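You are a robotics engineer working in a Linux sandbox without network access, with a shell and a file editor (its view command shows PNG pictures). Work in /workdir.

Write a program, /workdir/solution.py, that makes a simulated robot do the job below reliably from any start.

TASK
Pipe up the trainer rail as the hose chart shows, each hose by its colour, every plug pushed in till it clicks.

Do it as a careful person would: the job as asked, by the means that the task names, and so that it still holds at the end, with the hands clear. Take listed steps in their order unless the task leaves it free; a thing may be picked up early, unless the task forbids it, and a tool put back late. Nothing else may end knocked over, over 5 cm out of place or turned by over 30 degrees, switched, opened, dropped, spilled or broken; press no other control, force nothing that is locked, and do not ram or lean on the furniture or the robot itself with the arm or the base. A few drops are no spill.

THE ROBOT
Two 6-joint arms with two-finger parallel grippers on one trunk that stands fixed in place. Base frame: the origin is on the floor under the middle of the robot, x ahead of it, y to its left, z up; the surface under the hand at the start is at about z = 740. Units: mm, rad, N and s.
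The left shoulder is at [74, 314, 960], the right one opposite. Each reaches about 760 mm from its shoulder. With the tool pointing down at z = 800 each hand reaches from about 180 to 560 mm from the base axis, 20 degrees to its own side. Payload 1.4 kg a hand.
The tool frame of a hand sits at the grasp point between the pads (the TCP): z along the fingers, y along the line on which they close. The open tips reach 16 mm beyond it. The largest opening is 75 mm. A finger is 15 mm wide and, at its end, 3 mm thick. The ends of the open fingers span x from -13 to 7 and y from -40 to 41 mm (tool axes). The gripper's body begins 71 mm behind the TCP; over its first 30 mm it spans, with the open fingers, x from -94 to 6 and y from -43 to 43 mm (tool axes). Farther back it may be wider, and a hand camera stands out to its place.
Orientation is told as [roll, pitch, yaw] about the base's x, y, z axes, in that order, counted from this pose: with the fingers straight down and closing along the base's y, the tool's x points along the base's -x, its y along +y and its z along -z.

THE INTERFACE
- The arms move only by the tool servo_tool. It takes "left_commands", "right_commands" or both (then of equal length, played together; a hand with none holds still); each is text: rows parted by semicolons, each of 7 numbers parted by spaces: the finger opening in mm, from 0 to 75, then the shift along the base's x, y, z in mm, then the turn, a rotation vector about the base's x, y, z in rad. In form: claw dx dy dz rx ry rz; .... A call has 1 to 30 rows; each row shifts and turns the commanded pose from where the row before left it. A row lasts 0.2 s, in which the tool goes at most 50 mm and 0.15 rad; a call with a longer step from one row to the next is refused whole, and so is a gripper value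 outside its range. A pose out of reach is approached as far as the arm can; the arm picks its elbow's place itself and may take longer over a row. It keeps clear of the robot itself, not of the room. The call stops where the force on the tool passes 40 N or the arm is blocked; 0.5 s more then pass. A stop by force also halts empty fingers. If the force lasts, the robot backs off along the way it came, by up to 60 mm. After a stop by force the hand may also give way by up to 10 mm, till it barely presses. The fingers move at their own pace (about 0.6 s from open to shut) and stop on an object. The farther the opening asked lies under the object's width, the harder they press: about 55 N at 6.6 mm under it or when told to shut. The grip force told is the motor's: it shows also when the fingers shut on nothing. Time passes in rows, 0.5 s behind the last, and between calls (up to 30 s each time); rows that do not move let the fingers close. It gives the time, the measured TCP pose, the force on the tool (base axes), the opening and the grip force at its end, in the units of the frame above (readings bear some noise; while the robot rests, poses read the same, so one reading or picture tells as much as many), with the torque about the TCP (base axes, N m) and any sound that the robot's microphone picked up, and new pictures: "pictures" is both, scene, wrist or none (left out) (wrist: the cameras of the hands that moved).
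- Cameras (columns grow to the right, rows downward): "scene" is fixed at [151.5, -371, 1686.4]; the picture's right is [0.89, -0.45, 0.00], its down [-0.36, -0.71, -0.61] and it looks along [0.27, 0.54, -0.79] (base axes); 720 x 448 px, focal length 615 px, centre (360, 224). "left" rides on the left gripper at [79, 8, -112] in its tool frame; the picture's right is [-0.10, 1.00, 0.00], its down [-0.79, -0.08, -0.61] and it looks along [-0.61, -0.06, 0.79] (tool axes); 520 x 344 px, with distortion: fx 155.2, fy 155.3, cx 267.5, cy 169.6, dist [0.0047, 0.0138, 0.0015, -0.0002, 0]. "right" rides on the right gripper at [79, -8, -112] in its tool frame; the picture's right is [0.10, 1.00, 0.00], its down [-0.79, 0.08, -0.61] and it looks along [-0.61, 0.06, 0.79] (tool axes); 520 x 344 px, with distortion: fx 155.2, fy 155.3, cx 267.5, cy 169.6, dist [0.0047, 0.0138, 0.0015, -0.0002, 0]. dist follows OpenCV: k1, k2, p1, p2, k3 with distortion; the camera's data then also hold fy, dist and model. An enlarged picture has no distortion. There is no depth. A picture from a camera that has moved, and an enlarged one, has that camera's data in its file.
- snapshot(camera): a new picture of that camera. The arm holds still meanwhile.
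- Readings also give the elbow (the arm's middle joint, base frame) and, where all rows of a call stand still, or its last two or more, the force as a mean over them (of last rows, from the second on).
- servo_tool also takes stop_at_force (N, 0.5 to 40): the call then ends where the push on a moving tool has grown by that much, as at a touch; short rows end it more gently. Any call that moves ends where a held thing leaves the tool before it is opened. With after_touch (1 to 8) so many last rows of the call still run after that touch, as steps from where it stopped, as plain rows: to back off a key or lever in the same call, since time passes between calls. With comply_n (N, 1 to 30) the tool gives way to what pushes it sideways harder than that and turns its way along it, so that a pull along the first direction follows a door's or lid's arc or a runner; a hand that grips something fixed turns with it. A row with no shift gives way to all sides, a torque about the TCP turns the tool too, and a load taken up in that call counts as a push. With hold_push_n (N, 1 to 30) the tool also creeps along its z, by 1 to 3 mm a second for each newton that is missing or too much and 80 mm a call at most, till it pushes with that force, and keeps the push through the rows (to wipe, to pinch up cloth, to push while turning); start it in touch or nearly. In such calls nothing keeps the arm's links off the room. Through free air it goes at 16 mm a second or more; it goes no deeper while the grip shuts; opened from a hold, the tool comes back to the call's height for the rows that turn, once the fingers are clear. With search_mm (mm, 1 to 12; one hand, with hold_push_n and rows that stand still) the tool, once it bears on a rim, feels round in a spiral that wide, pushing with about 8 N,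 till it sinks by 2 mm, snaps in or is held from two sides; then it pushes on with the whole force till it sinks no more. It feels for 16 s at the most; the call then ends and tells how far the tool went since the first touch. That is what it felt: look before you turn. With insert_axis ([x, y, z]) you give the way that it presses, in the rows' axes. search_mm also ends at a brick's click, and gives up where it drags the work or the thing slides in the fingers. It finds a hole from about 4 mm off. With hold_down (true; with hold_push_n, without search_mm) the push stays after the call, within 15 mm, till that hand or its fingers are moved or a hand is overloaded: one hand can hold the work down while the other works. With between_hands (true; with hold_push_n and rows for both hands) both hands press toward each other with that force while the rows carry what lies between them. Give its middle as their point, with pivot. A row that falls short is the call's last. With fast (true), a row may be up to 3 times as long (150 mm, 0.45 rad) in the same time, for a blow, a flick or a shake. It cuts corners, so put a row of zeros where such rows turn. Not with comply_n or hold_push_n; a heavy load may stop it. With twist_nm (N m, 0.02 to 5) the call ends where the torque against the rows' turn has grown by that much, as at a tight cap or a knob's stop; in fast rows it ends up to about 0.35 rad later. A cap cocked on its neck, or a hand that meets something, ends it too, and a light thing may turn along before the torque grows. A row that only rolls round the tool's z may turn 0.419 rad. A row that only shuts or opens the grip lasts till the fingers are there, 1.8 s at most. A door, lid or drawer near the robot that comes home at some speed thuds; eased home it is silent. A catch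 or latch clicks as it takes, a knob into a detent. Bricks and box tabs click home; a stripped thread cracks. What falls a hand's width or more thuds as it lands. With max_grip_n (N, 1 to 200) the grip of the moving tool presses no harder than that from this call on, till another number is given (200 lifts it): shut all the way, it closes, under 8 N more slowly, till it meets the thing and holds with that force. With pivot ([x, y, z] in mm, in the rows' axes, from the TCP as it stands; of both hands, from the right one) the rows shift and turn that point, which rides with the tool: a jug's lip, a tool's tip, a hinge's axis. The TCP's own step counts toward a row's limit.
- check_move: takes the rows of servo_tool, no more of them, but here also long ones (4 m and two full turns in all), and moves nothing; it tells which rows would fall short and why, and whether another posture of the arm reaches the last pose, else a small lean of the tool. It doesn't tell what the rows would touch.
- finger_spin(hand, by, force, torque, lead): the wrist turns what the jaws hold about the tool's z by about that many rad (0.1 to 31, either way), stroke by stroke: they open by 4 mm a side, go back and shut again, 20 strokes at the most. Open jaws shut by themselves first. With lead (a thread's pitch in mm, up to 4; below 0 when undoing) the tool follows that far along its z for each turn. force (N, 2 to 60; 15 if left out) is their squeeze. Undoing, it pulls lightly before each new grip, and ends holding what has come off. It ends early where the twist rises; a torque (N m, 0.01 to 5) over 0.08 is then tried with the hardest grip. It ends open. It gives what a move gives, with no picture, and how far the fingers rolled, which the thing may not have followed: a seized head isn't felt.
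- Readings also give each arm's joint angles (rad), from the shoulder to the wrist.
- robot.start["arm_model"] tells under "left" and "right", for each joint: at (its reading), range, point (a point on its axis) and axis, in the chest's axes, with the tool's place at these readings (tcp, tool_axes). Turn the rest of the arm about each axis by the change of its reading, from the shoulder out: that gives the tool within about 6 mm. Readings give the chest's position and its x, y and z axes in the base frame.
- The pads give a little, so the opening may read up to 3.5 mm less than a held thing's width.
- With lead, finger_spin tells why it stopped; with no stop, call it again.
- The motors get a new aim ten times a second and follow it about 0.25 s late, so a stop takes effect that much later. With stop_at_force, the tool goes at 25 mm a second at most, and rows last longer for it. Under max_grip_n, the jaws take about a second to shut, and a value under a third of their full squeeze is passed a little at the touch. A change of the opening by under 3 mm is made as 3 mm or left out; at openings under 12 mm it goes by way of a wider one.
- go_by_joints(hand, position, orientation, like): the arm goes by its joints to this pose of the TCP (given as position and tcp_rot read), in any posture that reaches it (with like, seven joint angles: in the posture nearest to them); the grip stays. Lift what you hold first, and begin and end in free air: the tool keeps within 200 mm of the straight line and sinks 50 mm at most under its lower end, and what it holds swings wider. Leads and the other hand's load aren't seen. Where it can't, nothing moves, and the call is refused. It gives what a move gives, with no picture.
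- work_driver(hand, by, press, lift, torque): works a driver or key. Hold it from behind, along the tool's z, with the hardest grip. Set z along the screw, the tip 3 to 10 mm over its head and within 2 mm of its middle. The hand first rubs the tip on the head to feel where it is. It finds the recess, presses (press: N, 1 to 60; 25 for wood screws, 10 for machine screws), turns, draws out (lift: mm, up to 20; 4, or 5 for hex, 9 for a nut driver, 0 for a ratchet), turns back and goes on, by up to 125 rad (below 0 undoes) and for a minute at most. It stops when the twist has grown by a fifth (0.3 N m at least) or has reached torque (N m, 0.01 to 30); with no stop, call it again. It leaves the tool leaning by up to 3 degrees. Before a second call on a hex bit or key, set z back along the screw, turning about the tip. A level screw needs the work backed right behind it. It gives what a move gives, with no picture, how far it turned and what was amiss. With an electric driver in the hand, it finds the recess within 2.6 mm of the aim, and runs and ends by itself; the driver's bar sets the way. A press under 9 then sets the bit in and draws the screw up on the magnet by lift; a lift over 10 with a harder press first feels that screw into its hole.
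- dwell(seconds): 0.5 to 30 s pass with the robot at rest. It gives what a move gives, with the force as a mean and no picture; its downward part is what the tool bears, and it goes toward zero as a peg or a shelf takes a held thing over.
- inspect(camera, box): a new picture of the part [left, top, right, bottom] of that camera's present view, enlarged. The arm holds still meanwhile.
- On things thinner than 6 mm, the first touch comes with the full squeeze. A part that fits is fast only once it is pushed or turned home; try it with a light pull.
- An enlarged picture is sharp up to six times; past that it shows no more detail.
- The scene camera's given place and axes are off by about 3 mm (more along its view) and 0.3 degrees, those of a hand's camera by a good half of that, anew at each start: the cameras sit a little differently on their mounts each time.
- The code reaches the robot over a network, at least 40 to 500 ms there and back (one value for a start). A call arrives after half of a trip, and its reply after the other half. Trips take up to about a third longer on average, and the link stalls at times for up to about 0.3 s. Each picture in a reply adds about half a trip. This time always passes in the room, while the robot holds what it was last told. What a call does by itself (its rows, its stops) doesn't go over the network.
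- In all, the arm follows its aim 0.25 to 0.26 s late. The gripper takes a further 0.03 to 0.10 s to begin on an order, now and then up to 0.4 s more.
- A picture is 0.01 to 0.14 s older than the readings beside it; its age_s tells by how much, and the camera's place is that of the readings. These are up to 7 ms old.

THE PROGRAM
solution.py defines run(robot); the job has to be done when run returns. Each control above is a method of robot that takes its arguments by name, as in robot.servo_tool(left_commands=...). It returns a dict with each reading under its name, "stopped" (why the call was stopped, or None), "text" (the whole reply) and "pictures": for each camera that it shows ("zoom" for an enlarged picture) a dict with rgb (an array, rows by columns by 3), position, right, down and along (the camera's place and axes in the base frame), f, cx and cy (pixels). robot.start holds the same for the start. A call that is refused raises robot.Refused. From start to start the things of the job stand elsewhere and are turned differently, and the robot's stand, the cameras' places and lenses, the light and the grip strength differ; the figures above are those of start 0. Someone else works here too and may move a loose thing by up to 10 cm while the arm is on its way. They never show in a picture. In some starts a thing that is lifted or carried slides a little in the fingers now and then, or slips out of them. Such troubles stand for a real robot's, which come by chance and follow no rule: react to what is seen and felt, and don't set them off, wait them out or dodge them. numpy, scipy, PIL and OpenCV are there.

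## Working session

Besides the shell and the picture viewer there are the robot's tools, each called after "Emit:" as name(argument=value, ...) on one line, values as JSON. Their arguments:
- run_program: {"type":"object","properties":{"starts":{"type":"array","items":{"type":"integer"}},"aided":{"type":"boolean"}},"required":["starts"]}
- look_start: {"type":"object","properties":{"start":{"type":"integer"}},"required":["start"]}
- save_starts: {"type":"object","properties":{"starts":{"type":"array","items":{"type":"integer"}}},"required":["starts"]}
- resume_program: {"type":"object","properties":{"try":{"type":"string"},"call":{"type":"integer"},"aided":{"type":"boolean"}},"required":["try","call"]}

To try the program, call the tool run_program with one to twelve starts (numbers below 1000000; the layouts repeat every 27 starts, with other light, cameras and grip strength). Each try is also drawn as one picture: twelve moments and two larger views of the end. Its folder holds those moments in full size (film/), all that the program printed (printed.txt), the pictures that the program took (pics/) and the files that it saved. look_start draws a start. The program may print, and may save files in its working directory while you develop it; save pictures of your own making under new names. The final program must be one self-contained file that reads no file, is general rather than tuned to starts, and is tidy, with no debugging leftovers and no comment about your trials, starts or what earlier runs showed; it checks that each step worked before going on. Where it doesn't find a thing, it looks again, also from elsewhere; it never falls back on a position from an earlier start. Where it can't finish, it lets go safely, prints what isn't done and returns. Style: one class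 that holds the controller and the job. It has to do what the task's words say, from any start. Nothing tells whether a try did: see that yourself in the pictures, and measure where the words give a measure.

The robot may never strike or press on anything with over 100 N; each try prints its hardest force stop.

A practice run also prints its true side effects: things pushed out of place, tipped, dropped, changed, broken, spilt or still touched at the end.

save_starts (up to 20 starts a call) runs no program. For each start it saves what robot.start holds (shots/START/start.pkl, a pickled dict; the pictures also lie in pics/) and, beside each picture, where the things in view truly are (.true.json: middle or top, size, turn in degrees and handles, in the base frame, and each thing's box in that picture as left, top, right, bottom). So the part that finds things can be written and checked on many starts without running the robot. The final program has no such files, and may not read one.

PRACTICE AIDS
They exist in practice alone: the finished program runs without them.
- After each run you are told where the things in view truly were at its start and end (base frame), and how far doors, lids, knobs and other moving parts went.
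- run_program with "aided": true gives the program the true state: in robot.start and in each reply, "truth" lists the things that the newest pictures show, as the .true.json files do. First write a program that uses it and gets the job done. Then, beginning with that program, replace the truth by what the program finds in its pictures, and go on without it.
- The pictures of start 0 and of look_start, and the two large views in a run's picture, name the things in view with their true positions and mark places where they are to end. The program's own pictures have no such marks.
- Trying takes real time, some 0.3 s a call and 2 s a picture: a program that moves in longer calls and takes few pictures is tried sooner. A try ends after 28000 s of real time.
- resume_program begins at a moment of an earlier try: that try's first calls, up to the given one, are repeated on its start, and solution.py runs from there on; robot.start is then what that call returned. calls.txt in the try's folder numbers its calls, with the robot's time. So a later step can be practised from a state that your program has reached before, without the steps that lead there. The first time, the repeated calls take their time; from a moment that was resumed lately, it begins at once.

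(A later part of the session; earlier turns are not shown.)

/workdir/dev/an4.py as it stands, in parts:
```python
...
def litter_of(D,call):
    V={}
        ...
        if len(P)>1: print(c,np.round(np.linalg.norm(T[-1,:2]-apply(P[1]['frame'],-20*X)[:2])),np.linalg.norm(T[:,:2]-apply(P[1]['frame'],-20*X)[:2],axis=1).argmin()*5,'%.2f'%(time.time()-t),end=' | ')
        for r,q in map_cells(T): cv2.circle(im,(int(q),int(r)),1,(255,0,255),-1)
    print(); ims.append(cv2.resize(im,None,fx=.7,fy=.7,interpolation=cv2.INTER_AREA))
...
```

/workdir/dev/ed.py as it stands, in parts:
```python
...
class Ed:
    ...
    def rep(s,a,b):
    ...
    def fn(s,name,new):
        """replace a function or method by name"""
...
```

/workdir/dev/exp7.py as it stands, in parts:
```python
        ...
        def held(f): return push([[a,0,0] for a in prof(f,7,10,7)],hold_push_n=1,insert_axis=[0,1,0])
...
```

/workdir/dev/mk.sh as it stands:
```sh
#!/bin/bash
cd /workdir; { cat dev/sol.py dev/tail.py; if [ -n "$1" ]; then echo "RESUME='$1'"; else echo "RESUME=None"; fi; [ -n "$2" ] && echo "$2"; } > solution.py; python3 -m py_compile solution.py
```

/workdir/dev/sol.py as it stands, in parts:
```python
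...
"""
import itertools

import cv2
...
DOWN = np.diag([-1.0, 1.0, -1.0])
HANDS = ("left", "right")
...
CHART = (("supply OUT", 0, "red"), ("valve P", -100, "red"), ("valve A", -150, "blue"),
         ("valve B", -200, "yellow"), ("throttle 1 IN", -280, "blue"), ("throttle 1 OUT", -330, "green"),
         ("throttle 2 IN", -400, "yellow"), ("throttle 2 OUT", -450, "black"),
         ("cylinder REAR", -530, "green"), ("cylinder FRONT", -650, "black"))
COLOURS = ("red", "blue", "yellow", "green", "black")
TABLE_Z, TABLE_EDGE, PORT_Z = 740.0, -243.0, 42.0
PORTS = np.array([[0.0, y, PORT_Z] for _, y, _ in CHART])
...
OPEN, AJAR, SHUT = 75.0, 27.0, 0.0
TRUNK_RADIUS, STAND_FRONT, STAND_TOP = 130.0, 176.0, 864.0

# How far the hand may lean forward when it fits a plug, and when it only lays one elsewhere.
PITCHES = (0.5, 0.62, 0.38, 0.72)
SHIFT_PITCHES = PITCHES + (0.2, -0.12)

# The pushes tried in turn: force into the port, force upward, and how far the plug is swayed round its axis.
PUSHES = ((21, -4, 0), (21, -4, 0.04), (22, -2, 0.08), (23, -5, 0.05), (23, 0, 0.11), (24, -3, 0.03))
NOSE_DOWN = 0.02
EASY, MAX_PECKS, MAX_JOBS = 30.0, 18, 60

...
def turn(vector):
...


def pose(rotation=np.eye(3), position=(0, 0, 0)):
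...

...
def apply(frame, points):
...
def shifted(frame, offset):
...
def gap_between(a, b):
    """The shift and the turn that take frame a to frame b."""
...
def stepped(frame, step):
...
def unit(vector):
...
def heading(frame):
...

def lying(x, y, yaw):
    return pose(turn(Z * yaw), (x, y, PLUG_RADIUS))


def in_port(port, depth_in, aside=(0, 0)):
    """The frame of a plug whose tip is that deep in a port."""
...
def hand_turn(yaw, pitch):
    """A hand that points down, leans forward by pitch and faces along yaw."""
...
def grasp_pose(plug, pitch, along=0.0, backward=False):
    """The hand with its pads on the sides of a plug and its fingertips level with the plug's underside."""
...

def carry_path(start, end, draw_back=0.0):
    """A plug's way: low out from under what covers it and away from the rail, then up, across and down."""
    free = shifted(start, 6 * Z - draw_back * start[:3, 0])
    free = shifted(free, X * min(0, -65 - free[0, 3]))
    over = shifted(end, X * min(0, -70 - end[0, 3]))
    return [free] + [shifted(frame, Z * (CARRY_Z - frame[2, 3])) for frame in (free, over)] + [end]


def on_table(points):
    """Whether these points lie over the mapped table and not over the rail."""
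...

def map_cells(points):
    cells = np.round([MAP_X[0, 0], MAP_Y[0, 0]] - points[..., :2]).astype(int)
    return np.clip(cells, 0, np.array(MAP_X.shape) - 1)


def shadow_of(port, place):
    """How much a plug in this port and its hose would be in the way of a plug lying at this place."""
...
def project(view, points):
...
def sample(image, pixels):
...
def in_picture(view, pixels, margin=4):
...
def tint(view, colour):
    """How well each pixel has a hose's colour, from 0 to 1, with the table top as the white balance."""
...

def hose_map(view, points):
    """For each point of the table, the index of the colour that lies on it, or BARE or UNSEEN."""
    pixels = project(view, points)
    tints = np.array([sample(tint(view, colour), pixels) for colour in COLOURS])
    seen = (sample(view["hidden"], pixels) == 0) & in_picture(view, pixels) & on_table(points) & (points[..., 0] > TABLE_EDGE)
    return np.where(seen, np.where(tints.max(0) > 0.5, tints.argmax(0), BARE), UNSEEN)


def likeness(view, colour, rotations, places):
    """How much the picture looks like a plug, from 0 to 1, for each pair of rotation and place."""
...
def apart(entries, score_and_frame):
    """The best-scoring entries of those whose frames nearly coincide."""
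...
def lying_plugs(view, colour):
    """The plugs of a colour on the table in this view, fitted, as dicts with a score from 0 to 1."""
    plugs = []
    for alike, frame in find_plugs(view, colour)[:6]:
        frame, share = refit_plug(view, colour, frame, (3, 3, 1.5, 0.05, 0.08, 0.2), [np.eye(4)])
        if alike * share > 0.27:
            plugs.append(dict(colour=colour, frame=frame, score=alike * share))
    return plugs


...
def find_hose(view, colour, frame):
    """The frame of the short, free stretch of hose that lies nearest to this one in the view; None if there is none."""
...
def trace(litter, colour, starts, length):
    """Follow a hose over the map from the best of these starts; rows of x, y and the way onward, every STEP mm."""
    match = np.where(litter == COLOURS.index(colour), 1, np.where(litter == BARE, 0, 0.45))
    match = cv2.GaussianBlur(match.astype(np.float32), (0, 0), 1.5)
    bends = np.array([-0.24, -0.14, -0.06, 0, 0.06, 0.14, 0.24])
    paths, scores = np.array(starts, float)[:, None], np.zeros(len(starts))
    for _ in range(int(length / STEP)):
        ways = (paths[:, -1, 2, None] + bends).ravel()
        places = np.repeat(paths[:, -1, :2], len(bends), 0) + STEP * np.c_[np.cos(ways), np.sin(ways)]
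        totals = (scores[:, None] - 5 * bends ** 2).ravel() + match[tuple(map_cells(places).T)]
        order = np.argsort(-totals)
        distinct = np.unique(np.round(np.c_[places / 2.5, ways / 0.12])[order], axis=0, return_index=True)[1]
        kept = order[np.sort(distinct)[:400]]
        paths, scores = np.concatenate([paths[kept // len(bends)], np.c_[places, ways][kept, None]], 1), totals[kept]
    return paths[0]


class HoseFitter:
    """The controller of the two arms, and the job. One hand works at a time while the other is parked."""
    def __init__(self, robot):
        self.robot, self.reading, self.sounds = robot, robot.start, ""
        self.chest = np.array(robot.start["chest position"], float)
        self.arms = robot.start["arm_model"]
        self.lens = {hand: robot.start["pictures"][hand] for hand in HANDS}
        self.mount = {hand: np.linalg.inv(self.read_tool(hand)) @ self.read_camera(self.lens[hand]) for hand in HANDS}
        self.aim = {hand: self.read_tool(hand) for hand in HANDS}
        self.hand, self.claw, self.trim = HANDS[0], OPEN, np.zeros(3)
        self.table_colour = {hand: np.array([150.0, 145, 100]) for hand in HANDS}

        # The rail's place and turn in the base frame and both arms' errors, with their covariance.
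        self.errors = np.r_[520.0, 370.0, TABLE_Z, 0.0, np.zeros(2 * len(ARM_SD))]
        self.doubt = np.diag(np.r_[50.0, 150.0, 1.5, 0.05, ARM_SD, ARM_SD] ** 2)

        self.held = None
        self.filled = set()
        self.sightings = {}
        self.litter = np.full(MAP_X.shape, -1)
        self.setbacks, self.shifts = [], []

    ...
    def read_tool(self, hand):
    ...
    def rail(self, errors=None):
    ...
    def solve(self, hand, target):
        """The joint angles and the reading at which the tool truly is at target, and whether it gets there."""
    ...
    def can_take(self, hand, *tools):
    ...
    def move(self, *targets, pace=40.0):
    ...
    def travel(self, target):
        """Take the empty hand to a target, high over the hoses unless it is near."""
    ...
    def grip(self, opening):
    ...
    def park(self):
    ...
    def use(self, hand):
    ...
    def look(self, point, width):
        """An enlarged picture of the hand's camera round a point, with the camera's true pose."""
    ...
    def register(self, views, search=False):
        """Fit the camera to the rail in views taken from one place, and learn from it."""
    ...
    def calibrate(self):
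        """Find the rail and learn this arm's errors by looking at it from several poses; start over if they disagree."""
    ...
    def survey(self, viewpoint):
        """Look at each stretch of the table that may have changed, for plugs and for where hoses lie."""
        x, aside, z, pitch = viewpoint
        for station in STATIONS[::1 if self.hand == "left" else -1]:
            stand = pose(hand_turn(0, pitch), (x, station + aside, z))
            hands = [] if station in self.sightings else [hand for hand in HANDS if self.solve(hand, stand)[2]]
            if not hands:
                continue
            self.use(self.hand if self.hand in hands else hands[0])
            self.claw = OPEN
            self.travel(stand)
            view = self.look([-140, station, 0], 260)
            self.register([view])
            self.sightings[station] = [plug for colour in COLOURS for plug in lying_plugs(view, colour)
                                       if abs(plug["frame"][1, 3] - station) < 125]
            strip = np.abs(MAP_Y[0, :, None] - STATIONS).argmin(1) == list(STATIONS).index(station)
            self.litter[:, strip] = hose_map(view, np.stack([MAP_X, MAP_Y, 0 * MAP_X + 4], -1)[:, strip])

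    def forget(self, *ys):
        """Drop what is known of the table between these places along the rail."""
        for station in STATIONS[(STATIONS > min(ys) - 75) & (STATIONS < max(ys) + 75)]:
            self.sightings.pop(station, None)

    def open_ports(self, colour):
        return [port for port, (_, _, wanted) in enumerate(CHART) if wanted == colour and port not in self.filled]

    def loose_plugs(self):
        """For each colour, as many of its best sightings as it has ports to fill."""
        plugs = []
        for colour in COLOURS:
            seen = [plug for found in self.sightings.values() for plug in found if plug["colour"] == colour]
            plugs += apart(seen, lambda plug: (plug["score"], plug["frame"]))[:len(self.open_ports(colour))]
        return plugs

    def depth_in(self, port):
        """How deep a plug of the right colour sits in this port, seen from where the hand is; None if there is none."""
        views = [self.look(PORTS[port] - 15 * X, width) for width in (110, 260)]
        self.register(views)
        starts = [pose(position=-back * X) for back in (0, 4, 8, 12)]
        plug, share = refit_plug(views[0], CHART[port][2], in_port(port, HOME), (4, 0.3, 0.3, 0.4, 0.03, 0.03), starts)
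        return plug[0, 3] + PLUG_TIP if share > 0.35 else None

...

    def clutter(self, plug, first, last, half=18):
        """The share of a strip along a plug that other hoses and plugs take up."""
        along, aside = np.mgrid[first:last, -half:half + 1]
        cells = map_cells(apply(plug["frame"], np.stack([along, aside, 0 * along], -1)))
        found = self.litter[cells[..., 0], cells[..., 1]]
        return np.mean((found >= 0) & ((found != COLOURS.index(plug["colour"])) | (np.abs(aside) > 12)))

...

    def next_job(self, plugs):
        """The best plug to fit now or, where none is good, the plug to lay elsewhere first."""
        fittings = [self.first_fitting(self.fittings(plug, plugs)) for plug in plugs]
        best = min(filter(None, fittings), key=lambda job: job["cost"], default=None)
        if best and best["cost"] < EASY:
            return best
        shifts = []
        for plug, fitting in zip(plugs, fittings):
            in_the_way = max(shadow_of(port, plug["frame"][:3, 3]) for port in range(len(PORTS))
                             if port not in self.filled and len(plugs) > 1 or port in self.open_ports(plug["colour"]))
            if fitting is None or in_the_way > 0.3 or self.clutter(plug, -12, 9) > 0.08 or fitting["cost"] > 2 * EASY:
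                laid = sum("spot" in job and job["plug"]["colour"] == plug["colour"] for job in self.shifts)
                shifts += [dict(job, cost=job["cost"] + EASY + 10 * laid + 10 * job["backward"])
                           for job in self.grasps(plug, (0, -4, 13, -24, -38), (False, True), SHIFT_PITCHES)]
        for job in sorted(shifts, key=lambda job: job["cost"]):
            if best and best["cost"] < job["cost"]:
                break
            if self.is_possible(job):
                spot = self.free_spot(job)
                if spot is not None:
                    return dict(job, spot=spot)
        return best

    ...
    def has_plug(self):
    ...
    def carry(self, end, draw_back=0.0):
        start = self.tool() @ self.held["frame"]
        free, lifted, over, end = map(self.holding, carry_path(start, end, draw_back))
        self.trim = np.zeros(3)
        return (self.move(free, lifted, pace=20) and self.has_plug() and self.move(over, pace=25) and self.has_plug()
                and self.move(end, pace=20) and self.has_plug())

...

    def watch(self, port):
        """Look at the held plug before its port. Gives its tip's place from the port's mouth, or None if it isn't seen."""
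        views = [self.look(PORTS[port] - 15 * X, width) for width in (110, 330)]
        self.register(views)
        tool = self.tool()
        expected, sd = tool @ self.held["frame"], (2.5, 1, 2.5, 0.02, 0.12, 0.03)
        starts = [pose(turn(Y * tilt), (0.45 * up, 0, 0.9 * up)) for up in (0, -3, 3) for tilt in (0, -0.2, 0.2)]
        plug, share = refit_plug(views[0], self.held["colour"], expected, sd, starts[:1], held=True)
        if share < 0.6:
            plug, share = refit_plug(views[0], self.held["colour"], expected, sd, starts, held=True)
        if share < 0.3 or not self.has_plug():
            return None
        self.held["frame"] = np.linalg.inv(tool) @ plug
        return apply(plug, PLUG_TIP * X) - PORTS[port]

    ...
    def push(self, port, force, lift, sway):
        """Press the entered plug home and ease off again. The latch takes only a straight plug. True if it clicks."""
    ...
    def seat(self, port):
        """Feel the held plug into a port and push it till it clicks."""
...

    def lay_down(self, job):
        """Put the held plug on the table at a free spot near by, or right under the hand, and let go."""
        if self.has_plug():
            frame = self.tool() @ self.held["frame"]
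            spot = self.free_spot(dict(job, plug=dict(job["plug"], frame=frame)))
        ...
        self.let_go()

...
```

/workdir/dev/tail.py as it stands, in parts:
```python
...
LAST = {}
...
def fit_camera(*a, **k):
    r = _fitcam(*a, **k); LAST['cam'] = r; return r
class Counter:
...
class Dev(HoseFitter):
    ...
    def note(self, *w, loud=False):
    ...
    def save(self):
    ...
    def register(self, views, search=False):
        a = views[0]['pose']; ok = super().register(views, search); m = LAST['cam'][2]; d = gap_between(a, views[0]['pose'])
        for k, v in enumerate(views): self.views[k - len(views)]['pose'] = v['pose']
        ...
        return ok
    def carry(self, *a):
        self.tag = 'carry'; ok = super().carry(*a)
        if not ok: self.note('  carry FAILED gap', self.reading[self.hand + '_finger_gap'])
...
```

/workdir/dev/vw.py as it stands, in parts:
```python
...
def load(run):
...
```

```bash
cd /workdir/dev; cat > e4.py <<'EOF'
from ed import Ed
import re
e=Ed()
e.rep("import itertools\n","import heapq\nimport itertools\n")
a=e.t.index("TABLE_Z, TABLE_EDGE"); b=e.t.index("TRUNK_RADIUS, STAND_FRONT")
e.t=e.t[:a]+'''TABLE_Z, TABLE_EDGE, TABLE_ENDS, PORT_Z = 740.0, -243.0, (-915.0, 265.0), 42.0
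PORTS = np.array([[0.0, y, PORT_Z] for _, y, _ in CHART])
ZONES = {colour: sorted(y for _, y, wanted in CHART if wanted == colour) for colour in COLOURS}

# The part of the table on which hoses may lie, mapped by the millimetre, and the places from which it is seen.
MAP_X, MAP_Y = np.mgrid[45:-260:-1.0, 255:-905:-1.0]
BARE, UNSEEN = -1, -2
STATIONS = np.linspace(175, -840, 8)
VIEWPOINTS = ((-185, 0, 165, 0.15), (-160, 45, 150, 0.1), (-200, -45, 130, 0.2))

PLUG_RADIUS, PLUG_TIP, PLUG_TAIL = 7.6, 32.0, 20.0
HOSE_LENGTH, STEP = 312.0, 5.0
ENTERED, LATCHED, TIGHT, HOME = 4.0, 11.5, 13.7, 15.0
CARRY_Z, SAFE_Z, HOVER, SNAG = 68.0, 115.0, 45.0, 18.0
OPEN, AJAR, SHUT = 75.0, 27.0, 0.0
'''+e.t[b:]
e.rep("EASY, MAX_PECKS, MAX_JOBS = 30.0, 18, 60","EASY, MAX_PECKS, MAX_JOBS = 30.0, 18, 45")
e.fn('carry_path','''
def carry_path(start, end, draw_back):
    """A plug's way: low out from under what covers it and away from the rail, then up, across and down."""
    free = shifted(start, 6 * Z - draw_back * start[:3, 0])
    free = shifted(free, X * min(0, -65 - free[0, 3]))
    lifted, over = (shifted(frame, Z * (CARRY_Z - frame[2, 3])) for frame in (free, shifted(end, X * min(0, -70 - end[0, 3]))))
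    across = gap_between(lifted, over)
    count = 1 + int(np.linalg.norm(across[:3]) / 120)
    return [[free, lifted], *([stepped(lifted, across * (k + 1) / count)] for k in range(count)), [end]]


def flight_path(grasp, toward, y, yaw, hang, shoulder):
    """A hand's way with a hose held by its middle: up till it hangs free, across to y, and down so that it lies in a U."""
    def stand(x, y, z, yaw):
        outward = unit(np.array([x, y, 0]) - shoulder * [1, 1, 0])
        return pose(turn(np.cross(outward, Z) * 0.0022 * z) @ hand_turn(yaw, 0), (x, y, z))

    (x0, y0), yaw0, top = grasp[:2, 3], heading(grasp @ pose(DOWN)), hang + 45
    y1, yaw1 = y0 + 90 * toward[1], np.clip(yaw0, -1.3, 1.3)
    rise = [shifted(grasp, 30 * Z), stand(min(x0 + 50 * toward[0], -110), y0 + 50 * toward[1], 0.55 * top, yaw0)]
    flight = [stand(-125, (y1 + y) / 2, top, (yaw1 + yaw) / 2), stand(-110, y, top, yaw)]
    descent = [stand(-65 - 165 * np.sin(angle), y, 22 + hang * np.cos(angle), yaw) for angle in np.linspace(0, np.pi / 2, 6)]
    return [rise, [stand(-120, y1, top, yaw1)], flight, descent]
''')
e.fn('hose_map','''
def hose_map(view, points):
    """For each point of a grid on the table, the index of the colour that lies on it, or BARE or UNSEEN."""
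    pixels = project(view, points)
    tints = np.array([cv2.morphologyEx(sample(tint(view, colour), pixels), cv2.MORPH_OPEN, np.ones((3, 3)))
                      for colour in COLOURS])
    seen = (sample(view["hidden"], pixels) == 0) & in_picture(view, pixels) & on_table(points)
    return np.where(seen & (points[..., 0] > TABLE_EDGE), np.where(tints.max(0) > 0.5, tints.argmax(0), BARE), UNSEEN)
''')
e.fn('map_cells','''
def on_map(litter, points):
    cells = np.round([MAP_X[0, 0], MAP_Y[0, 0]] - points[..., :2]).astype(int)
    return litter[tuple(np.moveaxis(np.clip(cells, 0, np.array(MAP_X.shape) - 1), -1, 0))]
''')
e.rep("match[tuple(map_cells(places).T)]","on_map(match, places)")
e.rep('''    return paths[0]

''','''    lost = np.convolve(on_map(litter, paths[0]) < 0, np.ones(5), "full")[4:] >= 5
    return paths[0][:max(1, np.argmax(np.r_[lost, True]))]


# ---------------------------------------------------------------- the order of the work

def trouble(colour, spans, covers):
    """How much the other hoses would be in the way if this one were fitted now. Spans: where the loose ones lie."""
    (low, high), (right, left) = spans[colour], ZONES[colour]
    middle, goal = (low + high) / 2, (right + left) / 2
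    second_plug = high if middle > goal else low
    dragged = sorted((second_plug, min(max(second_plug, left - 240), right + 240)))
    cost = 0
    for other in set(COLOURS) - {colour}:
        a, b = spans.get(other, ZONES[other])
        if other in spans:
            cost += min(max(3 * (min(b, left + 22) - max(a, right - 22)), 0), 75) + 12 * ((other, colour) in covers)
            cost += 60 * (min(middle, goal) < (a + b) / 2 < max(middle, goal))
        else:
            cost += 60 * (dragged[0] < b + 22 and dragged[1] > a - 22)
    return cost


def free_slots(colour, spans):
    """Places along the rail where this hose has room to lie, each with the room at its sides."""
    taken = sorted(tuple(spans.get(other, ZONES[other])) for other in COLOURS if other != colour)
    wishes = [y + aside for y in ZONES[colour] for aside in (-35, 35)] + list(TABLE_ENDS)
    slots, edge = {}, TABLE_ENDS[0]
    for low, high in taken + [(TABLE_ENDS[1],) * 2]:
        room = min(95, (low - edge) / 2)
        if room > 68:
            slots.update({round(min(max(wish, edge + room), low - room), -1): room for wish in wishes})
        edge = max(edge, high)
    return slots.items()


def disorder(spans):
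    """How many hoses at least must change places before all lie in the order of their ports."""
    middles, runs = [sum(spans.get(colour, ZONES[colour])) for colour in COLOURS], []
    for middle in middles:
        runs.append(1 + max([run for run, other in zip(runs, middles) if other > middle], default=0))
    return len(middles) - max(runs)


def first_step(spans, covers, efforts):
    """The first step of the cheapest way to fit the loose hoses so that none is buried under another.

    A step is a colour and the slot that it is laid in, or None if it is fitted. Efforts: what is known of first steps.
    """
    queue, seen, count = [(0, 0, 0, spans, covers, ())], set(), itertools.count(1)
    while queue:
        _, _, cost, spans, covers, steps = heapq.heappop(queue)
        if not spans:
            return steps[0] if steps else None
        state = frozenset(spans.items())
        if state in seen and len(steps) > 1:
            continue
        seen.add(state)
        for colour, (low, high) in spans.items():
            rest = {other: span for other, span in spans.items() if other != colour}
            options = [(None, trouble(colour, spans, covers), rest)]
            if len(seen) < 3000:
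                lifting = 25 + 35 * any(under == colour for _, under in covers)
                options += [(slot, lifting + 0.3 * (95 - room) + 0.01 * abs(slot - (low + high) / 2),
                             {**rest, colour: (slot - 50, slot + 50)})
                            for slot, room in free_slots(colour, spans) if abs(slot - (low + high) / 2) < 650]
            for slot, price, after in options:
                total = cost + price + (0 if steps else efforts.get((colour, slot), EASY / 2))
                heapq.heappush(queue, (total + 30 * disorder(after) + 2 * len(after), next(count), total, after,
                                       {pair for pair in covers if colour not in pair}, steps + ((colour, slot),)))
    return None

''')
e.rep("self.litter = np.full(MAP_X.shape, -1)","self.litter = np.full(MAP_X.shape, UNSEEN)")
e.rep('plugs.append(dict(colour=colour, frame=frame, score=alike * share))','plugs.append(dict(colour=colour, frame=frame, score=alike * share, reach=-PLUG_TAIL))')
a=e.t.index("    def loose_plugs(self)"); b=e.t.index("    def depth_in(self")
e.t=e.t[:a]+'''    def loose_plugs(self, colour):
        """As many of the best sightings of a colour as it has ports to fill."""
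        seen = [plug for found in self.sightings.values() for plug in found if plug["colour"] == colour]
        return apart(seen, lambda plug: (plug["score"], plug["frame"]))[:len(self.open_ports(colour))]

    def stretches(self, colour, starts, outward):
        """Short stretches of a hose, traced from a plug or out toward one that isn't seen.

        Each faces that plug and has its reach to it, and tells what lies on it and how much it would snag if lifted.
        """
        path = trace(self.litter, colour, starts, HOSE_LENGTH if outward else 0.67 * HOSE_LENGTH)
        labels = on_map(self.litter, path[:, None, :2] + np.array([(0, 0), (1.5, 0), (-1.5, 0), (0, 1.5), (0, -1.5)]))
        found = []
        for k, ((x, y, way), label) in enumerate(zip(path, labels)):
            covered = label[0] >= 0 and (label == label[0]).all() and COLOURS[label[0]] != colour
            found.append(dict(colour=colour, frame=lying(x, y, way if outward else way + np.pi),
                              reach=HOSE_LENGTH - k * STEP if outward else k * STEP,
                              under=COLOURS[label[0]] if covered else None))
        return [dict(stretch, snag=self.snag(found, stretch["reach"])) for stretch in found]

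    def snag(self, stretches, reach):
        """The cost of lifting a hose at this reach, for the hoses that lie on it just behind."""
        return max([10 if len(self.open_ports(stretch["under"])) == 2 else 70 for stretch in stretches
                    if stretch["under"] and reach - 10 < stretch["reach"] < reach + 85], default=0)

    def hose(self, colour):
        """What the survey shows of a hose: its loose plugs, its stretches, and its span along the rail."""
        plugs, stretches = self.loose_plugs(colour), []
        tails = [[(*apply(plug["frame"], -PLUG_TAIL * X)[:2], heading(plug["frame"]) + np.pi)] for plug in plugs]
        for plug, tail in zip(plugs, tails):
            own = self.stretches(colour, tail, False)
            plug["snag"] = self.snag(own, plug["reach"])
            stretches += own
        if len(plugs) < len(self.open_ports(colour)):
            cells = np.c_[MAP_X.ravel(), MAP_Y.ravel()][self.litter.ravel() == COLOURS.index(colour)][::15]
            starts = (sum(tails, []) or [(-30, y + aside, np.pi) for y in self.anchors(colour) for aside in range(-12, 13, 3)]
                      or [(x, y, way) for x, y in cells for way in np.arange(0, 6.2, 0.4)])
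            if starts:
                stretches += [stretch for stretch in self.stretches(colour, starts, True) if stretch["reach"] < 215]
        ys = [part["frame"][1, 3] for part in plugs + stretches]
        return dict(plugs=plugs, stretches=stretches, span=(round(min(ys)), round(max(ys))) if ys else None)

'''+e.t[b:]
e.rep('''    def loose_plugs(self, colour):''','''    def anchors(self, colour):
        """The places along the rail at which a hose is plugged in."""
        return [y for port, (_, y, wanted) in enumerate(CHART) if wanted == colour and port in self.filled]

    def loose_plugs(self, colour):''')
a=e.t.index("    def clutter(self"); b=e.t.index("    def watch(self")
e.t=e.t[:a]+'''    def clutter(self, part, first, last, half=18):
        """The share of a strip along a plug or a stretch of hose that other things take up."""
        along, aside = np.mgrid[first:last, -half:half + 1]
        found = on_map(self.litter, apply(part["frame"], np.stack([along, aside, 0 * along], -1)))
        return np.mean((found >= 0) & ((found != COLOURS.index(part["colour"])) | (np.abs(aside) > 12)))

    def grasps(self, part, places, ways, pitches):
        """Ways to take a plug or a stretch of hose, each with its cost."""
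        frame = part["frame"]
        setbacks = [job for job in self.setbacks if job["part"]["colour"] == part["colour"]
                    and np.linalg.norm(gap_between(job["part"]["frame"], frame)[:3]) < 25]
        for along in places:
            cost = 300 * self.clutter(part, along - 12, along + 10) + part["snag"] + 0.4 * abs(along)
            for backward, hand, pitch in itertools.product(ways, HANDS, pitches):
                side = apply(self.rail(), frame[:3, 3])[1] * (1 if hand == "left" else -1)
                failures = sum(2 + (hand == job["hand"]) + (pitch == job["pitch"]) + (along == job["along"]) for job in setbacks)
                yield dict(part=part, hand=hand, pitch=pitch, along=along, backward=backward,
                           cost=cost + 20 * abs(pitch - pitches[0]) + 0.05 * max(0, 50 - side) + 5 * failures)

    @staticmethod
    def grasp_of(job, frame=None):
        return grasp_pose(job["part"]["frame"] if frame is None else frame, job["pitch"], job["along"], job["backward"])

    def can_hold(self, job, *frames):
        """Whether the job's hand can hold its part at these frames, and lift it from the first."""
        tools = [self.grasp_of(job, frame) for frame in frames]
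        return self.can_take(job["hand"], *tools, shifted(tools[0], Z * (CARRY_Z - PLUG_RADIUS)))

    def fitting(self, plugs):
        """The cheapest way to take one of a hose's loose plugs straight to a port."""
        jobs = []
        for plug in plugs:
            place, ports = plug["frame"][:3, 3], self.open_ports(plug["colour"])
            twins = [other["frame"][:3, 3] for other in plugs if other is not plug]
            for port in ports:
                cost = sum(40 * shadow_of(port, twin) for twin in twins)
                if len(ports) == 2:
                    # The left plug belongs in the left port, and the one that draws the hose out goes first.
                    on_left = all(place[1] > twin[1] for twin in twins)
                    cost += 25 * (on_left != (port == ports[0])) + 12 * (on_left != (PORTS[port, 1] > place[1]))
                for job in self.grasps(plug, (0, -4), (False,), PITCHES):
                    failures = sum(other.get("port") == port and other["hand"] == job["hand"] for other in self.setbacks)
                    jobs.append(dict(job, port=port, cost=job["cost"] + cost + 8 * failures))
        return next((job for job in cheapest(jobs)
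                     if self.can_hold(job, job["part"]["frame"], in_port(job["port"], HOME))), None)

    def free_spot(self, job, goal):
        """Where the job's hand can lay its part so that the plug lies free, near goal and facing the rail."""
        part, spots = job["part"], []
        to_part = pose(position=-X * (part["reach"] + PLUG_TAIL))
        slack, anchors = 0.8 * (HOSE_LENGTH - part["reach"]), self.anchors(part["colour"])
        yaws = [2.4, -2.4, 1.9, -1.9, 1.4, -1.4] if job["backward"] else [0, 0.6, -0.6, 1.2, -1.2]
        for x, y, yaw in itertools.product(range(-195, -60, 25), part["frame"][1, 3] + np.arange(-240, 241, 20), yaws):
            plug = lying(x, y, yaw)
            spot = plug @ to_part
            change = gap_between(part["frame"], spot)
            if (TABLE_ENDS[0] + 50 < y < TABLE_ENDS[1] - 50 and TABLE_EDGE < spot[0, 3] < -50
                    and np.linalg.norm(change * [1, 1, 0, 0, 0, 70]) > 45
                    and all(np.hypot(spot[0, 3] + 37, spot[1, 3] - anchor) < slack for anchor in anchors)):
                cost = (250 * self.clutter(dict(part, frame=plug), -45, 36, 26) + 12 * abs(yaw) + 0.1 * abs(x + 85)
                        + 40 * max([shadow_of(port, plug[:3, 3]) for port in self.filled], default=0)
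                        + 0.06 * abs(y - goal) + 0.05 * abs(change[1]))
                spots.append(dict(spot=spot, cost=cost))
        return next((entry["spot"] for entry in cheapest(spots)[:300] if self.can_hold(job, entry["spot"])), None)

    def shifting(self, hose, goal):
        """The cheapest way to draw one end of a hose to a better place, by its plug or by the hose behind it."""
        jobs = [job for plug in hose["plugs"] for job in self.grasps(plug, (0, -4, 13), (False, True), SHIFT_PITCHES)]
        jobs += [dict(job, cost=job["cost"] + 6 + 0.25 * stretch["reach"]) for stretch in hose["stretches"][2::3]
                 for job in self.grasps(stretch, (0,), (False, True), HOSE_PITCHES)]
        for job in cheapest(dict(job, cost=job["cost"] + EASY + 10 * job["backward"]) for job in jobs):
            spot = self.free_spot(job, goal) if self.can_hold(job, job["part"]["frame"]) else None
            if spot is not None:
                return dict(job, spot=spot)
        return None

    def flight(self, job, frame):
        """The legs on which the job's hand lifts its hose from this frame and lays it in its slot."""
        hang = 182 + abs(job["part"]["reach"] - HOSE_LENGTH / 2)
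        shoulder = apply(np.linalg.inv(self.rail()), self.chest + self.arms[job["hand"]]["point"][0])
        return flight_path(self.grasp_of(job, frame), job["toward"], job["slot"], job["yaw"], hang, shoulder)

    def lifting(self, hose, slot):
        """The cheapest way to lift a loose hose by its middle and lay it in a slot."""
        jobs = []
        for stretch in hose["stretches"][::2]:
            off_middle = abs(stretch["reach"] - HOSE_LENGTH / 2)
            ends = [plug["frame"][:3, 3] - stretch["frame"][:3, 3] for plug in hose["plugs"]]
            if off_middle < 50 and stretch["frame"][0, 3] > TABLE_EDGE + 8:
                jobs += [dict(job, slot=slot, yaw=yaw, toward=unit(sum(ends, X)),
                              cost=job["cost"] + 0.3 * off_middle + 15 * (np.pi / 2 - abs(yaw))
                              + 2 * abs(yaw - heading(self.grasp_of(job) @ pose(DOWN))))
                         for job in self.grasps(stretch, (0,), (False, True), HOSE_PITCHES[:1])
                         for yaw in (np.pi / 2, -np.pi / 2, 1.25, -1.25)]
        return next((job for job in cheapest(jobs) if self.can_hold(job, job["part"]["frame"])
                     and self.can_take(job["hand"], *sum(self.flight(job, job["part"]["frame"]), [])[::-1])), None)

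    def job_for(self, colour, hose, slot):
        """The job that fits a hose or lays it in a slot or, where that is hard, one that makes it easier."""
        job = self.fitting(hose["plugs"]) if slot is None else self.lifting(hose, slot)
        moves = 10 * sum(other["part"]["colour"] == colour for other in self.shifts)
        if job is None or job["cost"] > EASY + moves:
            goal = np.mean(PORTS[self.open_ports(colour), 1]) if slot is None else slot
            shift = self.shifting(hose, goal)
            if shift and (job is None or shift["cost"] + moves < job["cost"]):
                job = shift
        return job and dict(job, cost=job["cost"] + moves * ("port" not in job))

    def next_job(self, hoses, by_hose_alone):
        """Finish a hose that has one end in; else take the first step of the best order for the loose ones."""
        for colour, hose in hoses.items():
            if self.anchors(colour) and (hose["plugs"] or by_hose_alone):
                job = self.job_for(colour, hose, None)
                if job or not by_hose_alone:
                    return job
            elif self.anchors(colour):
                return None
        spans = {colour: hose["span"] for colour, hose in hoses.items() if hose["span"] and not self.anchors(colour)}
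        covers = {(stretch["under"], colour) for colour in spans for stretch in hoses[colour]["stretches"] if stretch["under"]}
        jobs = {}
        while True:
            step = first_step(spans, covers, {step: job["cost"] if job else 1000 for step, job in jobs.items()})
            if step is None or step in jobs:
                return jobs.get(step)
            jobs[step] = self.job_for(step[0], hoses[step[0]], step[1])

    # ------------------------------------------------------------ handling plugs and hoses

    def find_again(self, part, frame):
        """Where a plug or a stretch of hose lies, seen from close above; None if it isn't near this frame."""
        self.register([self.look(frame[:3, 3] + 30 * Z, 300)])
        view = self.look(frame[:3, 3], 130)
        if part["reach"] >= 0:
            return find_hose(view, part["colour"], frame)
        seen = [(np.linalg.norm(gap_between(frame, plug["frame"])[:3]), plug["frame"]) for plug in lying_plugs(view, part["colour"])]
        return min([entry for entry in seen if entry[0] < 40], key=lambda entry: entry[0], default=(0, None))[1]

    def take(self, colour, frame):
        """Shut the fingers on what lies at this frame, which centres it between them. Gives their gap."""
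        gap = self.grip(SHUT)
        between = np.linalg.inv(self.tool()) @ frame
        between[1, 3] = 0
        askew = np.arctan2(between[1, 0], abs(between[1, 1])) * np.sign(between[1, 1])
        self.held = dict(colour=colour, frame=between @ pose(turn(-Z * askew)), gap=gap)
        return gap

    def pick(self, job):
        """Look at the job's part from close by and take it. False if it isn't there or isn't in the fingers."""
        part = job["part"]
        frame, self.claw = part["frame"], AJAR
        for _ in range(3):
            found = self.find_again(part, frame) if self.travel(shifted(self.grasp_of(job, frame), Z * HOVER)) else None
            if found is None:
                return False
            change, frame = gap_between(frame, found), found
            if np.linalg.norm(change[:3]) < 10 and abs(change[5]) < 0.2:
                break
            if not self.can_hold(job, frame):
                return False
        by_hose = part["reach"] >= 0
        lowered = shifted(self.grasp_of(job, frame), -Z * (3 if by_hose else np.clip(frame[2, 3] - PLUG_RADIUS + 1, 1, 4)))
        if not self.move(shifted(lowered, 22 * Z), lowered, pace=14):
            return False
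        gap = self.take(part["colour"], frame)
        return 2.5 < gap < 7 if by_hose else (12.5 if "port" in job else 5) < gap < 16.5

    def holding(self, frame):
        """The tool's pose that puts the held part at this frame."""
        return frame @ np.linalg.inv(self.held["frame"])

    def held_at(self):
        return self.tool() @ self.held["frame"]

    def has_hold(self):
        return self.reading[self.hand + "_finger_gap"] > 0.5 * self.held["gap"]

    def follow(self, legs):
        """Take the held part along these legs of tool poses, and back again if it snags. True if it arrives."""
        passed, self.trim = [self.tool()], np.zeros(3)
        for leg in legs:
            free = self.move(*leg, pace=22)
            if not self.has_hold():
                return False
            if not free or np.linalg.norm(gap_between(self.aim[self.hand], self.read_tool(self.hand))[:3]) > SNAG:
                self.move(*passed[::-1], pace=22)
                return False
            passed += leg
        return True

    def carry(self, job, end):
        """Bring the held part low over the table to this frame, first drawing it out from under what lies on its plug."""
        ahead = max(0, int(job["part"]["reach"]) + 20)
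        covered = self.clutter(job["part"], job["along"] + 10, min(ahead, 60) + 34, 8) > 0.05
        legs = carry_path(self.held_at(), end, 40 * covered)
        return self.follow([[self.holding(frame) for frame in leg] for leg in legs])

    def let_go(self):
        self.grip(AJAR + 3)
        self.held, self.trim = None, np.zeros(3)
        tool = self.tool()
        self.move(shifted(tool, 25 * Z), shifted(tool, 50 * Z - 10 * X), pace=20)

'''+e.t[b:]
e.t=e.t.replace("has_plug()","has_hold()")
e.rep("SHIFT_PITCHES = PITCHES + (0.2, -0.12)","SHIFT_PITCHES = PITCHES + (0.2, -0.12)\nHOSE_PITCHES = (0.15, 0.45, -0.12)")
e.rep("when it fits a plug, and when it only lays one elsewhere.","when it fits a plug, when it only shifts one, and when it takes a hose.")
e.rep('''def lying(x, y, yaw):''','''def cheapest(jobs):
    return sorted(jobs, key=lambda job: job["cost"])


def lying(x, y, yaw):''')
e.fn('wrapped','')
a=e.t.index("    def lay_down(self")
e.t=e.t[:a]+'''    def put_back(self, job):
        """Draw the held plug away from its port and lay it on the table."""
        frame = self.held_at()
        if frame[2, 3] > 25:
            self.move(self.holding(shifted(frame, X * min(0, -PLUG_TIP - 25 - frame[0, 3]))), pace=10)
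            job = dict(job, part=dict(job["part"], frame=self.held_at()))
            spot = self.free_spot(job, frame[1, 3])
            self.carry(job, lying(-100, frame[1, 3], 0) if spot is None else spot)

    def fit(self, job):
        """Take the held plug to its port and seat it. True once it is seen to sit there."""
        port = job["port"]
        arrived = self.carry(job, in_port(port, -16))
        in_place = arrived and (self.seat(port) or not self.has_hold())
        if self.has_hold() and not in_place:
            self.put_back(job)
        self.let_go()
        return in_place and self.confirm(port)

    def confirm(self, port):
        """Check from above that a port's plug is home; if it stands out, take it again and push."""
        self.filled.discard(port)
        pitches = [0.5, 0.62, 0.38, 0.5]
        for pitch in pitches:
            above = shifted(grasp_pose(in_port(port, HOME), pitch), 50 * Z - 10 * X)
            self.use(next((hand for hand in (self.hand, *HANDS) if self.solve(hand, shifted(above, -50 * Z))[2]), self.hand))
            self.claw = AJAR + 3
            self.travel(above)
            depth_in = self.depth_in(port)
            if depth_in is None:
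                continue
            if depth_in > TIGHT or depth_in > LATCHED and port in self.pressed_again:
                self.filled.add(port)
                return True
            grasp = grasp_pose(in_port(port, depth_in), pitch)
            if self.move(shifted(grasp, 22 * Z), grasp, pace=14) and self.take(CHART[port][2], in_port(port, depth_in)) > 12:
                if depth_in > LATCHED:
                    self.push(port, *PUSHES[1])
                    self.pressed_again.add(port)
                else:
                    self.seat(port)
            self.let_go()
        return False

    def do(self, job, hose):
        """Carry out one job and forget the stretch of table that it may have changed."""
        self.use(job["hand"])
        places, picked = list(hose["span"]), self.pick(job)
        if picked and "port" in job:
            places.append(PORTS[job["port"], 1])
            done = self.fit(job)
        else:
            if picked:
                self.shifts.append(job)
                places += [job["slot"] - 50, job["slot"] + 50] if "slot" in job else [job["spot"][1, 3]]
            done = picked and (self.follow(self.flight(job, self.held_at())) if "slot" in job else self.carry(job, job["spot"]))
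            self.let_go()
        if not done:
            self.setbacks.append(job)
        if "slot" in job and done:
            self.forget(*places[:2])
            self.forget(*places[2:])
        elif len(self.filled) < len(PORTS):
            self.forget(*places)

    # ------------------------------------------------------------ the job

    def review(self, ports):
        """Look at these ports again, along the rail, starting from the side of the working hand."""
        for port in sorted(ports, reverse=self.hand == "right"):
            if not self.confirm(port):
                self.forget(*ZONES[CHART[port][2]])

    def pipe_up(self):
        in_vain = 0
        for _ in range(MAX_JOBS):
            if len(self.filled) == len(PORTS):
                self.review(self.filled)
            if len(self.filled) == len(PORTS) or in_vain > 2 * len(VIEWPOINTS):
                return
            self.survey(VIEWPOINTS[in_vain % len(VIEWPOINTS)])
            hoses = {colour: self.hose(colour) for colour in COLOURS if self.open_ports(colour)}
            job = self.next_job(hoses, by_hose_alone=self.searched)
            self.searched = job is None
            if job:
                self.do(job, hoses[job["part"]["colour"]])
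            else:
                in_vain += 1
                self.review(port for colour, hose in hoses.items() for port in self.open_ports(colour)
                            if len(hose["plugs"]) < len(self.open_ports(colour)))
                self.sightings.clear()

    def run(self):
        self.park()
        for hand in HANDS[::-1]:
            self.use(hand)
            if not self.calibrate():
                print("Not done: the rail was not found.")
                return
        self.pipe_up()
        self.park()
        for port, (name, _, colour) in enumerate(CHART):
            if port not in self.filled:
                print("Not done: the %s hose is not in %s." % (colour, name))


def run(robot):
    HoseFitter(robot).run()
'''
e.rep("        self.filled = set()\n","        self.filled, self.pressed_again, self.searched = set(), set(), False\n")
e.rep("STATIONS[(STATIONS > min(ys) - 75) & (STATIONS < max(ys) + 75)]","STATIONS[(STATIONS > min(ys) - 115) & (STATIONS < max(ys) + 115)]")
e.save()

t=Ed('/workdir/dev/tail.py')
t.fn('next_job','''
    def next_job(self, hoses, by_hose_alone):
        t = time.process_time(); job = super().next_job(hoses, by_hose_alone); self.save()
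        self.note('plugs', ' '.join('%s%s%s%s' % (c[:3], list(h['span'] or ()), ''.join(place(p['frame']) for p in h['plugs']), ''.join({'<' + s['under'][:3] for s in h['stretches'] if s['under']})) for c, h in hoses.items()), 'missing', 10 - len(self.filled) - sum(len(h['plugs']) for h in hoses.values()))
        if job: self.note('JOB', job['part']['colour'], place(job['part']['frame']), job['hand'], 'P', job['pitch'], 'along', job['along'] if job['part']['reach'] < 0 else 'r%d' % job['part']['reach'], 'back' * job['backward'], '->', job['port'] if 'port' in job else 'slot %d yaw %.1f' % (job['slot'], job['yaw']) if 'slot' in job else place(job['spot']), 'cost %.0f' % job['cost'], 'cpu %.1f' % (time.process_time() - t))
        else: self.note('NO JOB')
        return job
''')
t.fn('carry','''
    def follow(self, *a):
        self.tag = 'carry'; ok = super().follow(*a)
        if not ok: self.note('  carry FAILED gap', self.reading[self.hand + '_finger_gap'])
        return ok
''')
t.rep("a = views[0]['pose']; ok = super().register(views, search); m = LAST['cam'][2];","a = views[0]['pose']; LAST['all'] = []; ok = super().register(views, search); m = max(LAST['all'], key=lambda m: (np.abs(m) < .6).sum());")
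t.rep("LAST['cam'] = r;","LAST.setdefault('all', []).append(r[2]);")
t.save()
EOF
python3 e4.py; cat > off.py <<'EOF'
"""offline: plan from a saved survey"""
from an4 import *
import sol,time
class Fake:
    def __init__(s): s.start=pickle.load(open('../shots/0/start.pkl','rb'))
place=lambda F:'(%.0f %.0f a%.0f)'%(*F[:2,3],np.degrees(heading(F)))
def restore(run,k):
    D=load(run); st=D['states'][k+1]; s=HoseFitter(Fake()); s.__dict__.update(D['fixed']); s.__dict__.update(st); s.litter=litter_of(D,st['calls'])
    return s
def show(job):
    return job and (job['part']['colour'],place(job['part']['frame']),job['part']['reach'],job['hand'],job['pitch'],job['backward'],job.get('port'),job.get('slot'),job.get('yaw'),'spot' in job and place(job['spot']),round(job['cost']))
if __name__=='__main__':
  for run,k in [a.split(':') for a in sys.argv[1:]]:
    s=restore(run,int(k))
    if run<'027':
        s.setbacks=[]; s.shifts=[]
        for f in s.sightings.values():
            for p in f: p['reach']=-20.
    t=time.time(); H={c:s.hose(c) for c in COLOURS if s.open_ports(c)}; t1=time.time()
    print(run,k,{c:(h['span'],{x['under'] for x in h['stretches']}-{None}) for c,h in H.items()})
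    print('   ',show(s.next_job(H,False)),'%.1f %.1f'%(t1-t,time.time()-t1))
EOF
sed -i 's/for r,q in map_cells(T)/for r,q in []/' an4.py; python3 off.py 025_start1:0 025_start1:8 025_start0:0 025_start3:0 025_start4:0 025_start4:18 025_start5:0 022_start11:0 022_start17:0 026_start26:0
```

```text
025_start1 0 {'red': ((-401, -282), set()), 'blue': ((-71, 69), set()), 'yellow': ((-214, -86), set()), 'green': ((-745, -600), set()), 'black': ((-506, -363), set())}
    ('red', '(-192 -340 a-82)', 160.0, 'left', 0.15, False, None, 160, -1.25, False, 9) 0.5 0.7
025_start1 8 {'red': ((-260, -46), {'black'}), 'blue': ((-71, 69), set()), 'yellow': ((-369, -194), set()), 'black': ((-449, -223), {'yellow', 'green'})}
    ('red', '(-147 -216 a-76)', 25.0, 'left', 0.15, False, None, None, None, '(-140 -116 a0)', 42) 0.3 0.1
025_start0 0 {'red': ((-385, -262), set()), 'blue': ((-187, -69), {'yellow'}), 'yellow': ((-222, -87), set()), 'green': ((-626, -493), set()), 'black': ((-479, -358), set())}
    ('red', '(-179 -319 a-96)', 170.0, 'left', 0.15, True, None, 30, 1.5707963267948966, False, 4) 0.5 0.4
025_start3 0 {'red': ((-521, -376), set()), 'blue': ((-41, 97), set()), 'yellow': ((-331, -210), set()), 'green': ((-746, -597), set()), 'black': ((-436, -304), set())}
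    ('red', '(-165 -461 a96)', 160.0, 'left', 0.15, True, None, 180.0, 1.5707963267948966, False, 13) 0.5 1.3
025_start4 0 {'red': ((-410, -273), set()), 'blue': ((-57, 86), set()), 'yellow': ((-233, -117), set()), 'green': ((-638, -506), {'black'}), 'black': ((-587, -453), set())}
    ('black', '(-222 -539 a-81)', 160.0, 'right', 0.15, True, None, -730, 1.5707963267948966, False, 2) 0.6 0.1
025_start4 18 {'blue': ((-215, -103), set())}
    ('blue', '(-76 -133 a89)', 10.0, 'left', 0.15, False, None, None, None, '(-100 -293 a0)', 46) 0.1 0.2
025_start5 0 {'red': ((-302, -182), {'yellow'}), 'blue': ((-70, 79), set()), 'yellow': ((-241, -111), set()), 'green': ((-623, -502), set()), 'black': ((-464, -323), set())}
    ('red', '(-170 -241 a86)', 150.0, 'left', 0.15, False, None, 170.0, 1.5707963267948966, False, 2) 0.5 0.9
022_start11 0 {'red': ((-278, -160), set()), 'blue': ((-173, -43), set()), 'yellow': ((-236, -108), {'red', 'blue'}), 'green': ((-735, -617), set()), 'black': ((-472, -344), set())}
    ('red', '(-188 -233 a94)', 170.0, 'left', 0.15, True, None, 50, -1.5707963267948966, False, 8) 0.5 0.1
022_start17 0 {'red': ((-521, -398), set()), 'blue': ((-29, 114), set()), 'yellow': ((-238, -92), set()), 'green': ((-759, -644), set()), 'black': ((-430, -285), set())}
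    ('black', '(-231 -299 a35)', 130.0, 'right', 0.15, False, None, -840.0, -1.5707963267948966, False, 17) 0.5 3.2
026_start26 0 {'red': ((-379, -236), set()), 'blue': ((15, 161), set()), 'yellow': ((-196, -72), set()), 'green': ((-785, -668), set()), 'black': ((-611, -495), set())}
    ('blue', '(-135 124 a67)', 160.0, 'left', 0.15, False, None, 20, 1.5707963267948966, False, 2) 0.5 0.1Traceback (most recent call last):
  File "/workdir/dev/e4.py", line 524, in <module>
    t.fn('carry','''
    ~~~~^^^^^^^^^^^^
        def follow(self, *a):
        ^^^^^^^^^^^^^^^^^^^^^
    ...<2 lines>...
            return ok
            ^^^^^^^^^
    ''')
    ^^^^
  File "/workdir/dev/ed.py", line 8, in fn
    m=re.search(r'(?m)^( *)(@staticmethod\n *)?def %s\('%name,s.t); assert m,name
                                                                           ^
AssertionError: carry
```

```bash
cd /workdir/dev; cat > e5.py <<'EOF'
from ed import Ed
import re
e=Ed()
e.rep('''        labels = on_map(self.litter, path[:, None, :2] + np.array([(0, 0), (1.5, 0), (-1.5, 0), (0, 1.5), (0, -1.5)]))
        found = []
        for k, ((x, y, way), label) in enumerate(zip(path, labels)):
            covered = label[0] >= 0 and (label == label[0]).all() and COLOURS[label[0]] != colour
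            found.append(dict(colour=colour, frame=lying(x, y, way if outward else way + np.pi),
                              reach=HOSE_LENGTH - k * STEP if outward else k * STEP,
                              under=COLOURS[label[0]] if covered else None))
''','''        found = []
        for k, (x, y, way) in enumerate(path):
            frame = lying(x, y, way if outward else way + np.pi)
            labels = on_map(self.litter, apply(frame, np.mgrid[-4:5, -1:2, 0:1].reshape(3, -1).T))
            under = [other for other in COLOURS if other != colour and np.mean(labels == COLOURS.index(other)) > 0.4]
            found.append(dict(colour=colour, frame=frame, reach=HOSE_LENGTH - k * STEP if outward else k * STEP,
                              under=under[0] if under else None))
''')
e.rep('''[:, strip])

''','''[:, strip])
        self.map_plugs()

    def map_plugs(self):
        """Enter the loose plugs' metal parts in the map, in the colour of their hose."""
        for index, colour in enumerate(COLOURS):
            for plug in self.loose_plugs(colour):
                along, aside, _ = apply(np.linalg.inv(plug["frame"]), np.stack([MAP_X, MAP_Y, 0 * MAP_X], -1)).transpose(2, 0, 1)
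                inside = np.abs(aside) < np.interp(along, (-PLUG_TAIL, -12, 17, 18, PLUG_TIP), (4, 6, 7, 3.5, 3.5), 0, 0)
                self.litter[inside & (self.litter == BARE)] = index

''')
e.save()
t=Ed('/workdir/dev/tail.py')
a=t.t.index("    def next_job"); b=t.t.index("    def pick")
t.t=t.t[:a]+'''    def next_job(self, hoses, by_hose_alone):
        t = time.process_time(); job = super().next_job(hoses, by_hose_alone); self.save()
        self.note('plugs', ' '.join('%s%s%s%s' % (c[:3], list(h['span'] or ()), ''.join(place(p['frame']) for p in h['plugs']), ''.join({'<' + s['under'][:3] for s in h['stretches'] if s['under']})) for c, h in hoses.items()), 'missing', 10 - len(self.filled) - sum(len(h['plugs']) for h in hoses.values()))
        if job: self.note('JOB', job['part']['colour'], place(job['part']['frame']), job['hand'], 'P', job['pitch'], 'along', job['along'] if job['part']['reach'] < 0 else 'r%d' % job['part']['reach'], 'back' * job['backward'], '->', job['port'] if 'port' in job else 'slot %d yaw %.1f' % (job['slot'], job['yaw']) if 'slot' in job else place(job['spot']), 'cost %.0f' % job['cost'], 'cpu %.1f' % (time.process_time() - t))
        else: self.note('NO JOB')
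        return job
'''+t.t[b:]
t.rep("def carry(self, *a)","def follow(self, *a)"); t.rep("super().carry(*a)","super().follow(*a)")
t.rep("a = views[0]['pose']; ok = super().register(views, search); m = LAST['cam'][2];","a = views[0]['pose']; LAST['all'] = []; ok = super().register(views, search); m = max(LAST['all'], key=lambda m: (np.abs(m) < .6).sum());")
t.rep("LAST['cam'] = r;","LAST.setdefault('all', []).append(r[2]);")
t.save()
EOF
python3 e5.py; sed -i 's/^    t=time.time(); H=/    s.map_plugs(); t=time.time(); H=/' off.py; python3 off.py 025_start1:0 025_start0:0 025_start3:0 022_start11:0 022_start17:0; ./mk.sh "" "MAX_JOBS=22"
```

```text
025_start1 0 {'red': ((-401, -282), {'black'}), 'blue': ((-71, 69), set()), 'yellow': ((-214, -86), set()), 'green': ((-745, -600), set()), 'black': ((-506, -363), set())}
    ('black', '(-235 -489 a-41)', 135.0, 'right', 0.15, False, None, -830.0, -1.5707963267948966, False, 8) 0.6 0.0
025_start0 0 {'red': ((-385, -262), {'black'}), 'blue': ((-187, -69), {'yellow'}), 'yellow': ((-222, -87), set()), 'green': ((-626, -493), set()), 'black': ((-479, -358), set())}
    ('black', '(-131 -358 a5)', -20.0, 'left', 0.5, False, None, None, None, '(-95 -558 a0)', 30) 0.6 0.4
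025_start3 0 {'red': ((-521, -376), {'black'}), 'blue': ((-41, 97), set()), 'yellow': ((-331, -210), set()), 'green': ((-746, -597), set()), 'black': ((-436, -304), set())}
    ('blue', '(-215 62 a-110)', 160.0, 'left', 0.15, True, None, -120, -1.25, False, 11) 0.6 1.7
022_start11 0 {'red': ((-278, -160), set()), 'blue': ((-174, -43), set()), 'yellow': ((-236, -108), {'blue', 'red'}), 'green': ((-735, -617), set()), 'black': ((-472, -344), set())}
    ('red', '(-188 -234 a93)', 170.0, 'left', 0.15, True, None, 50, -1.5707963267948966, False, 7) 0.6 0.1
022_start17 0 {'red': ((-521, -391), set()), 'blue': ((-29, 114), set()), 'yellow': ((-238, -92), set()), 'green': ((-759, -644), set()), 'black': ((-430, -285), set())}
    ('black', '(-231 -299 a35)', 130.0, 'right', 0.15, False, None, -840.0, -1.5707963267948966, False, 17) 0.6 3.4
```

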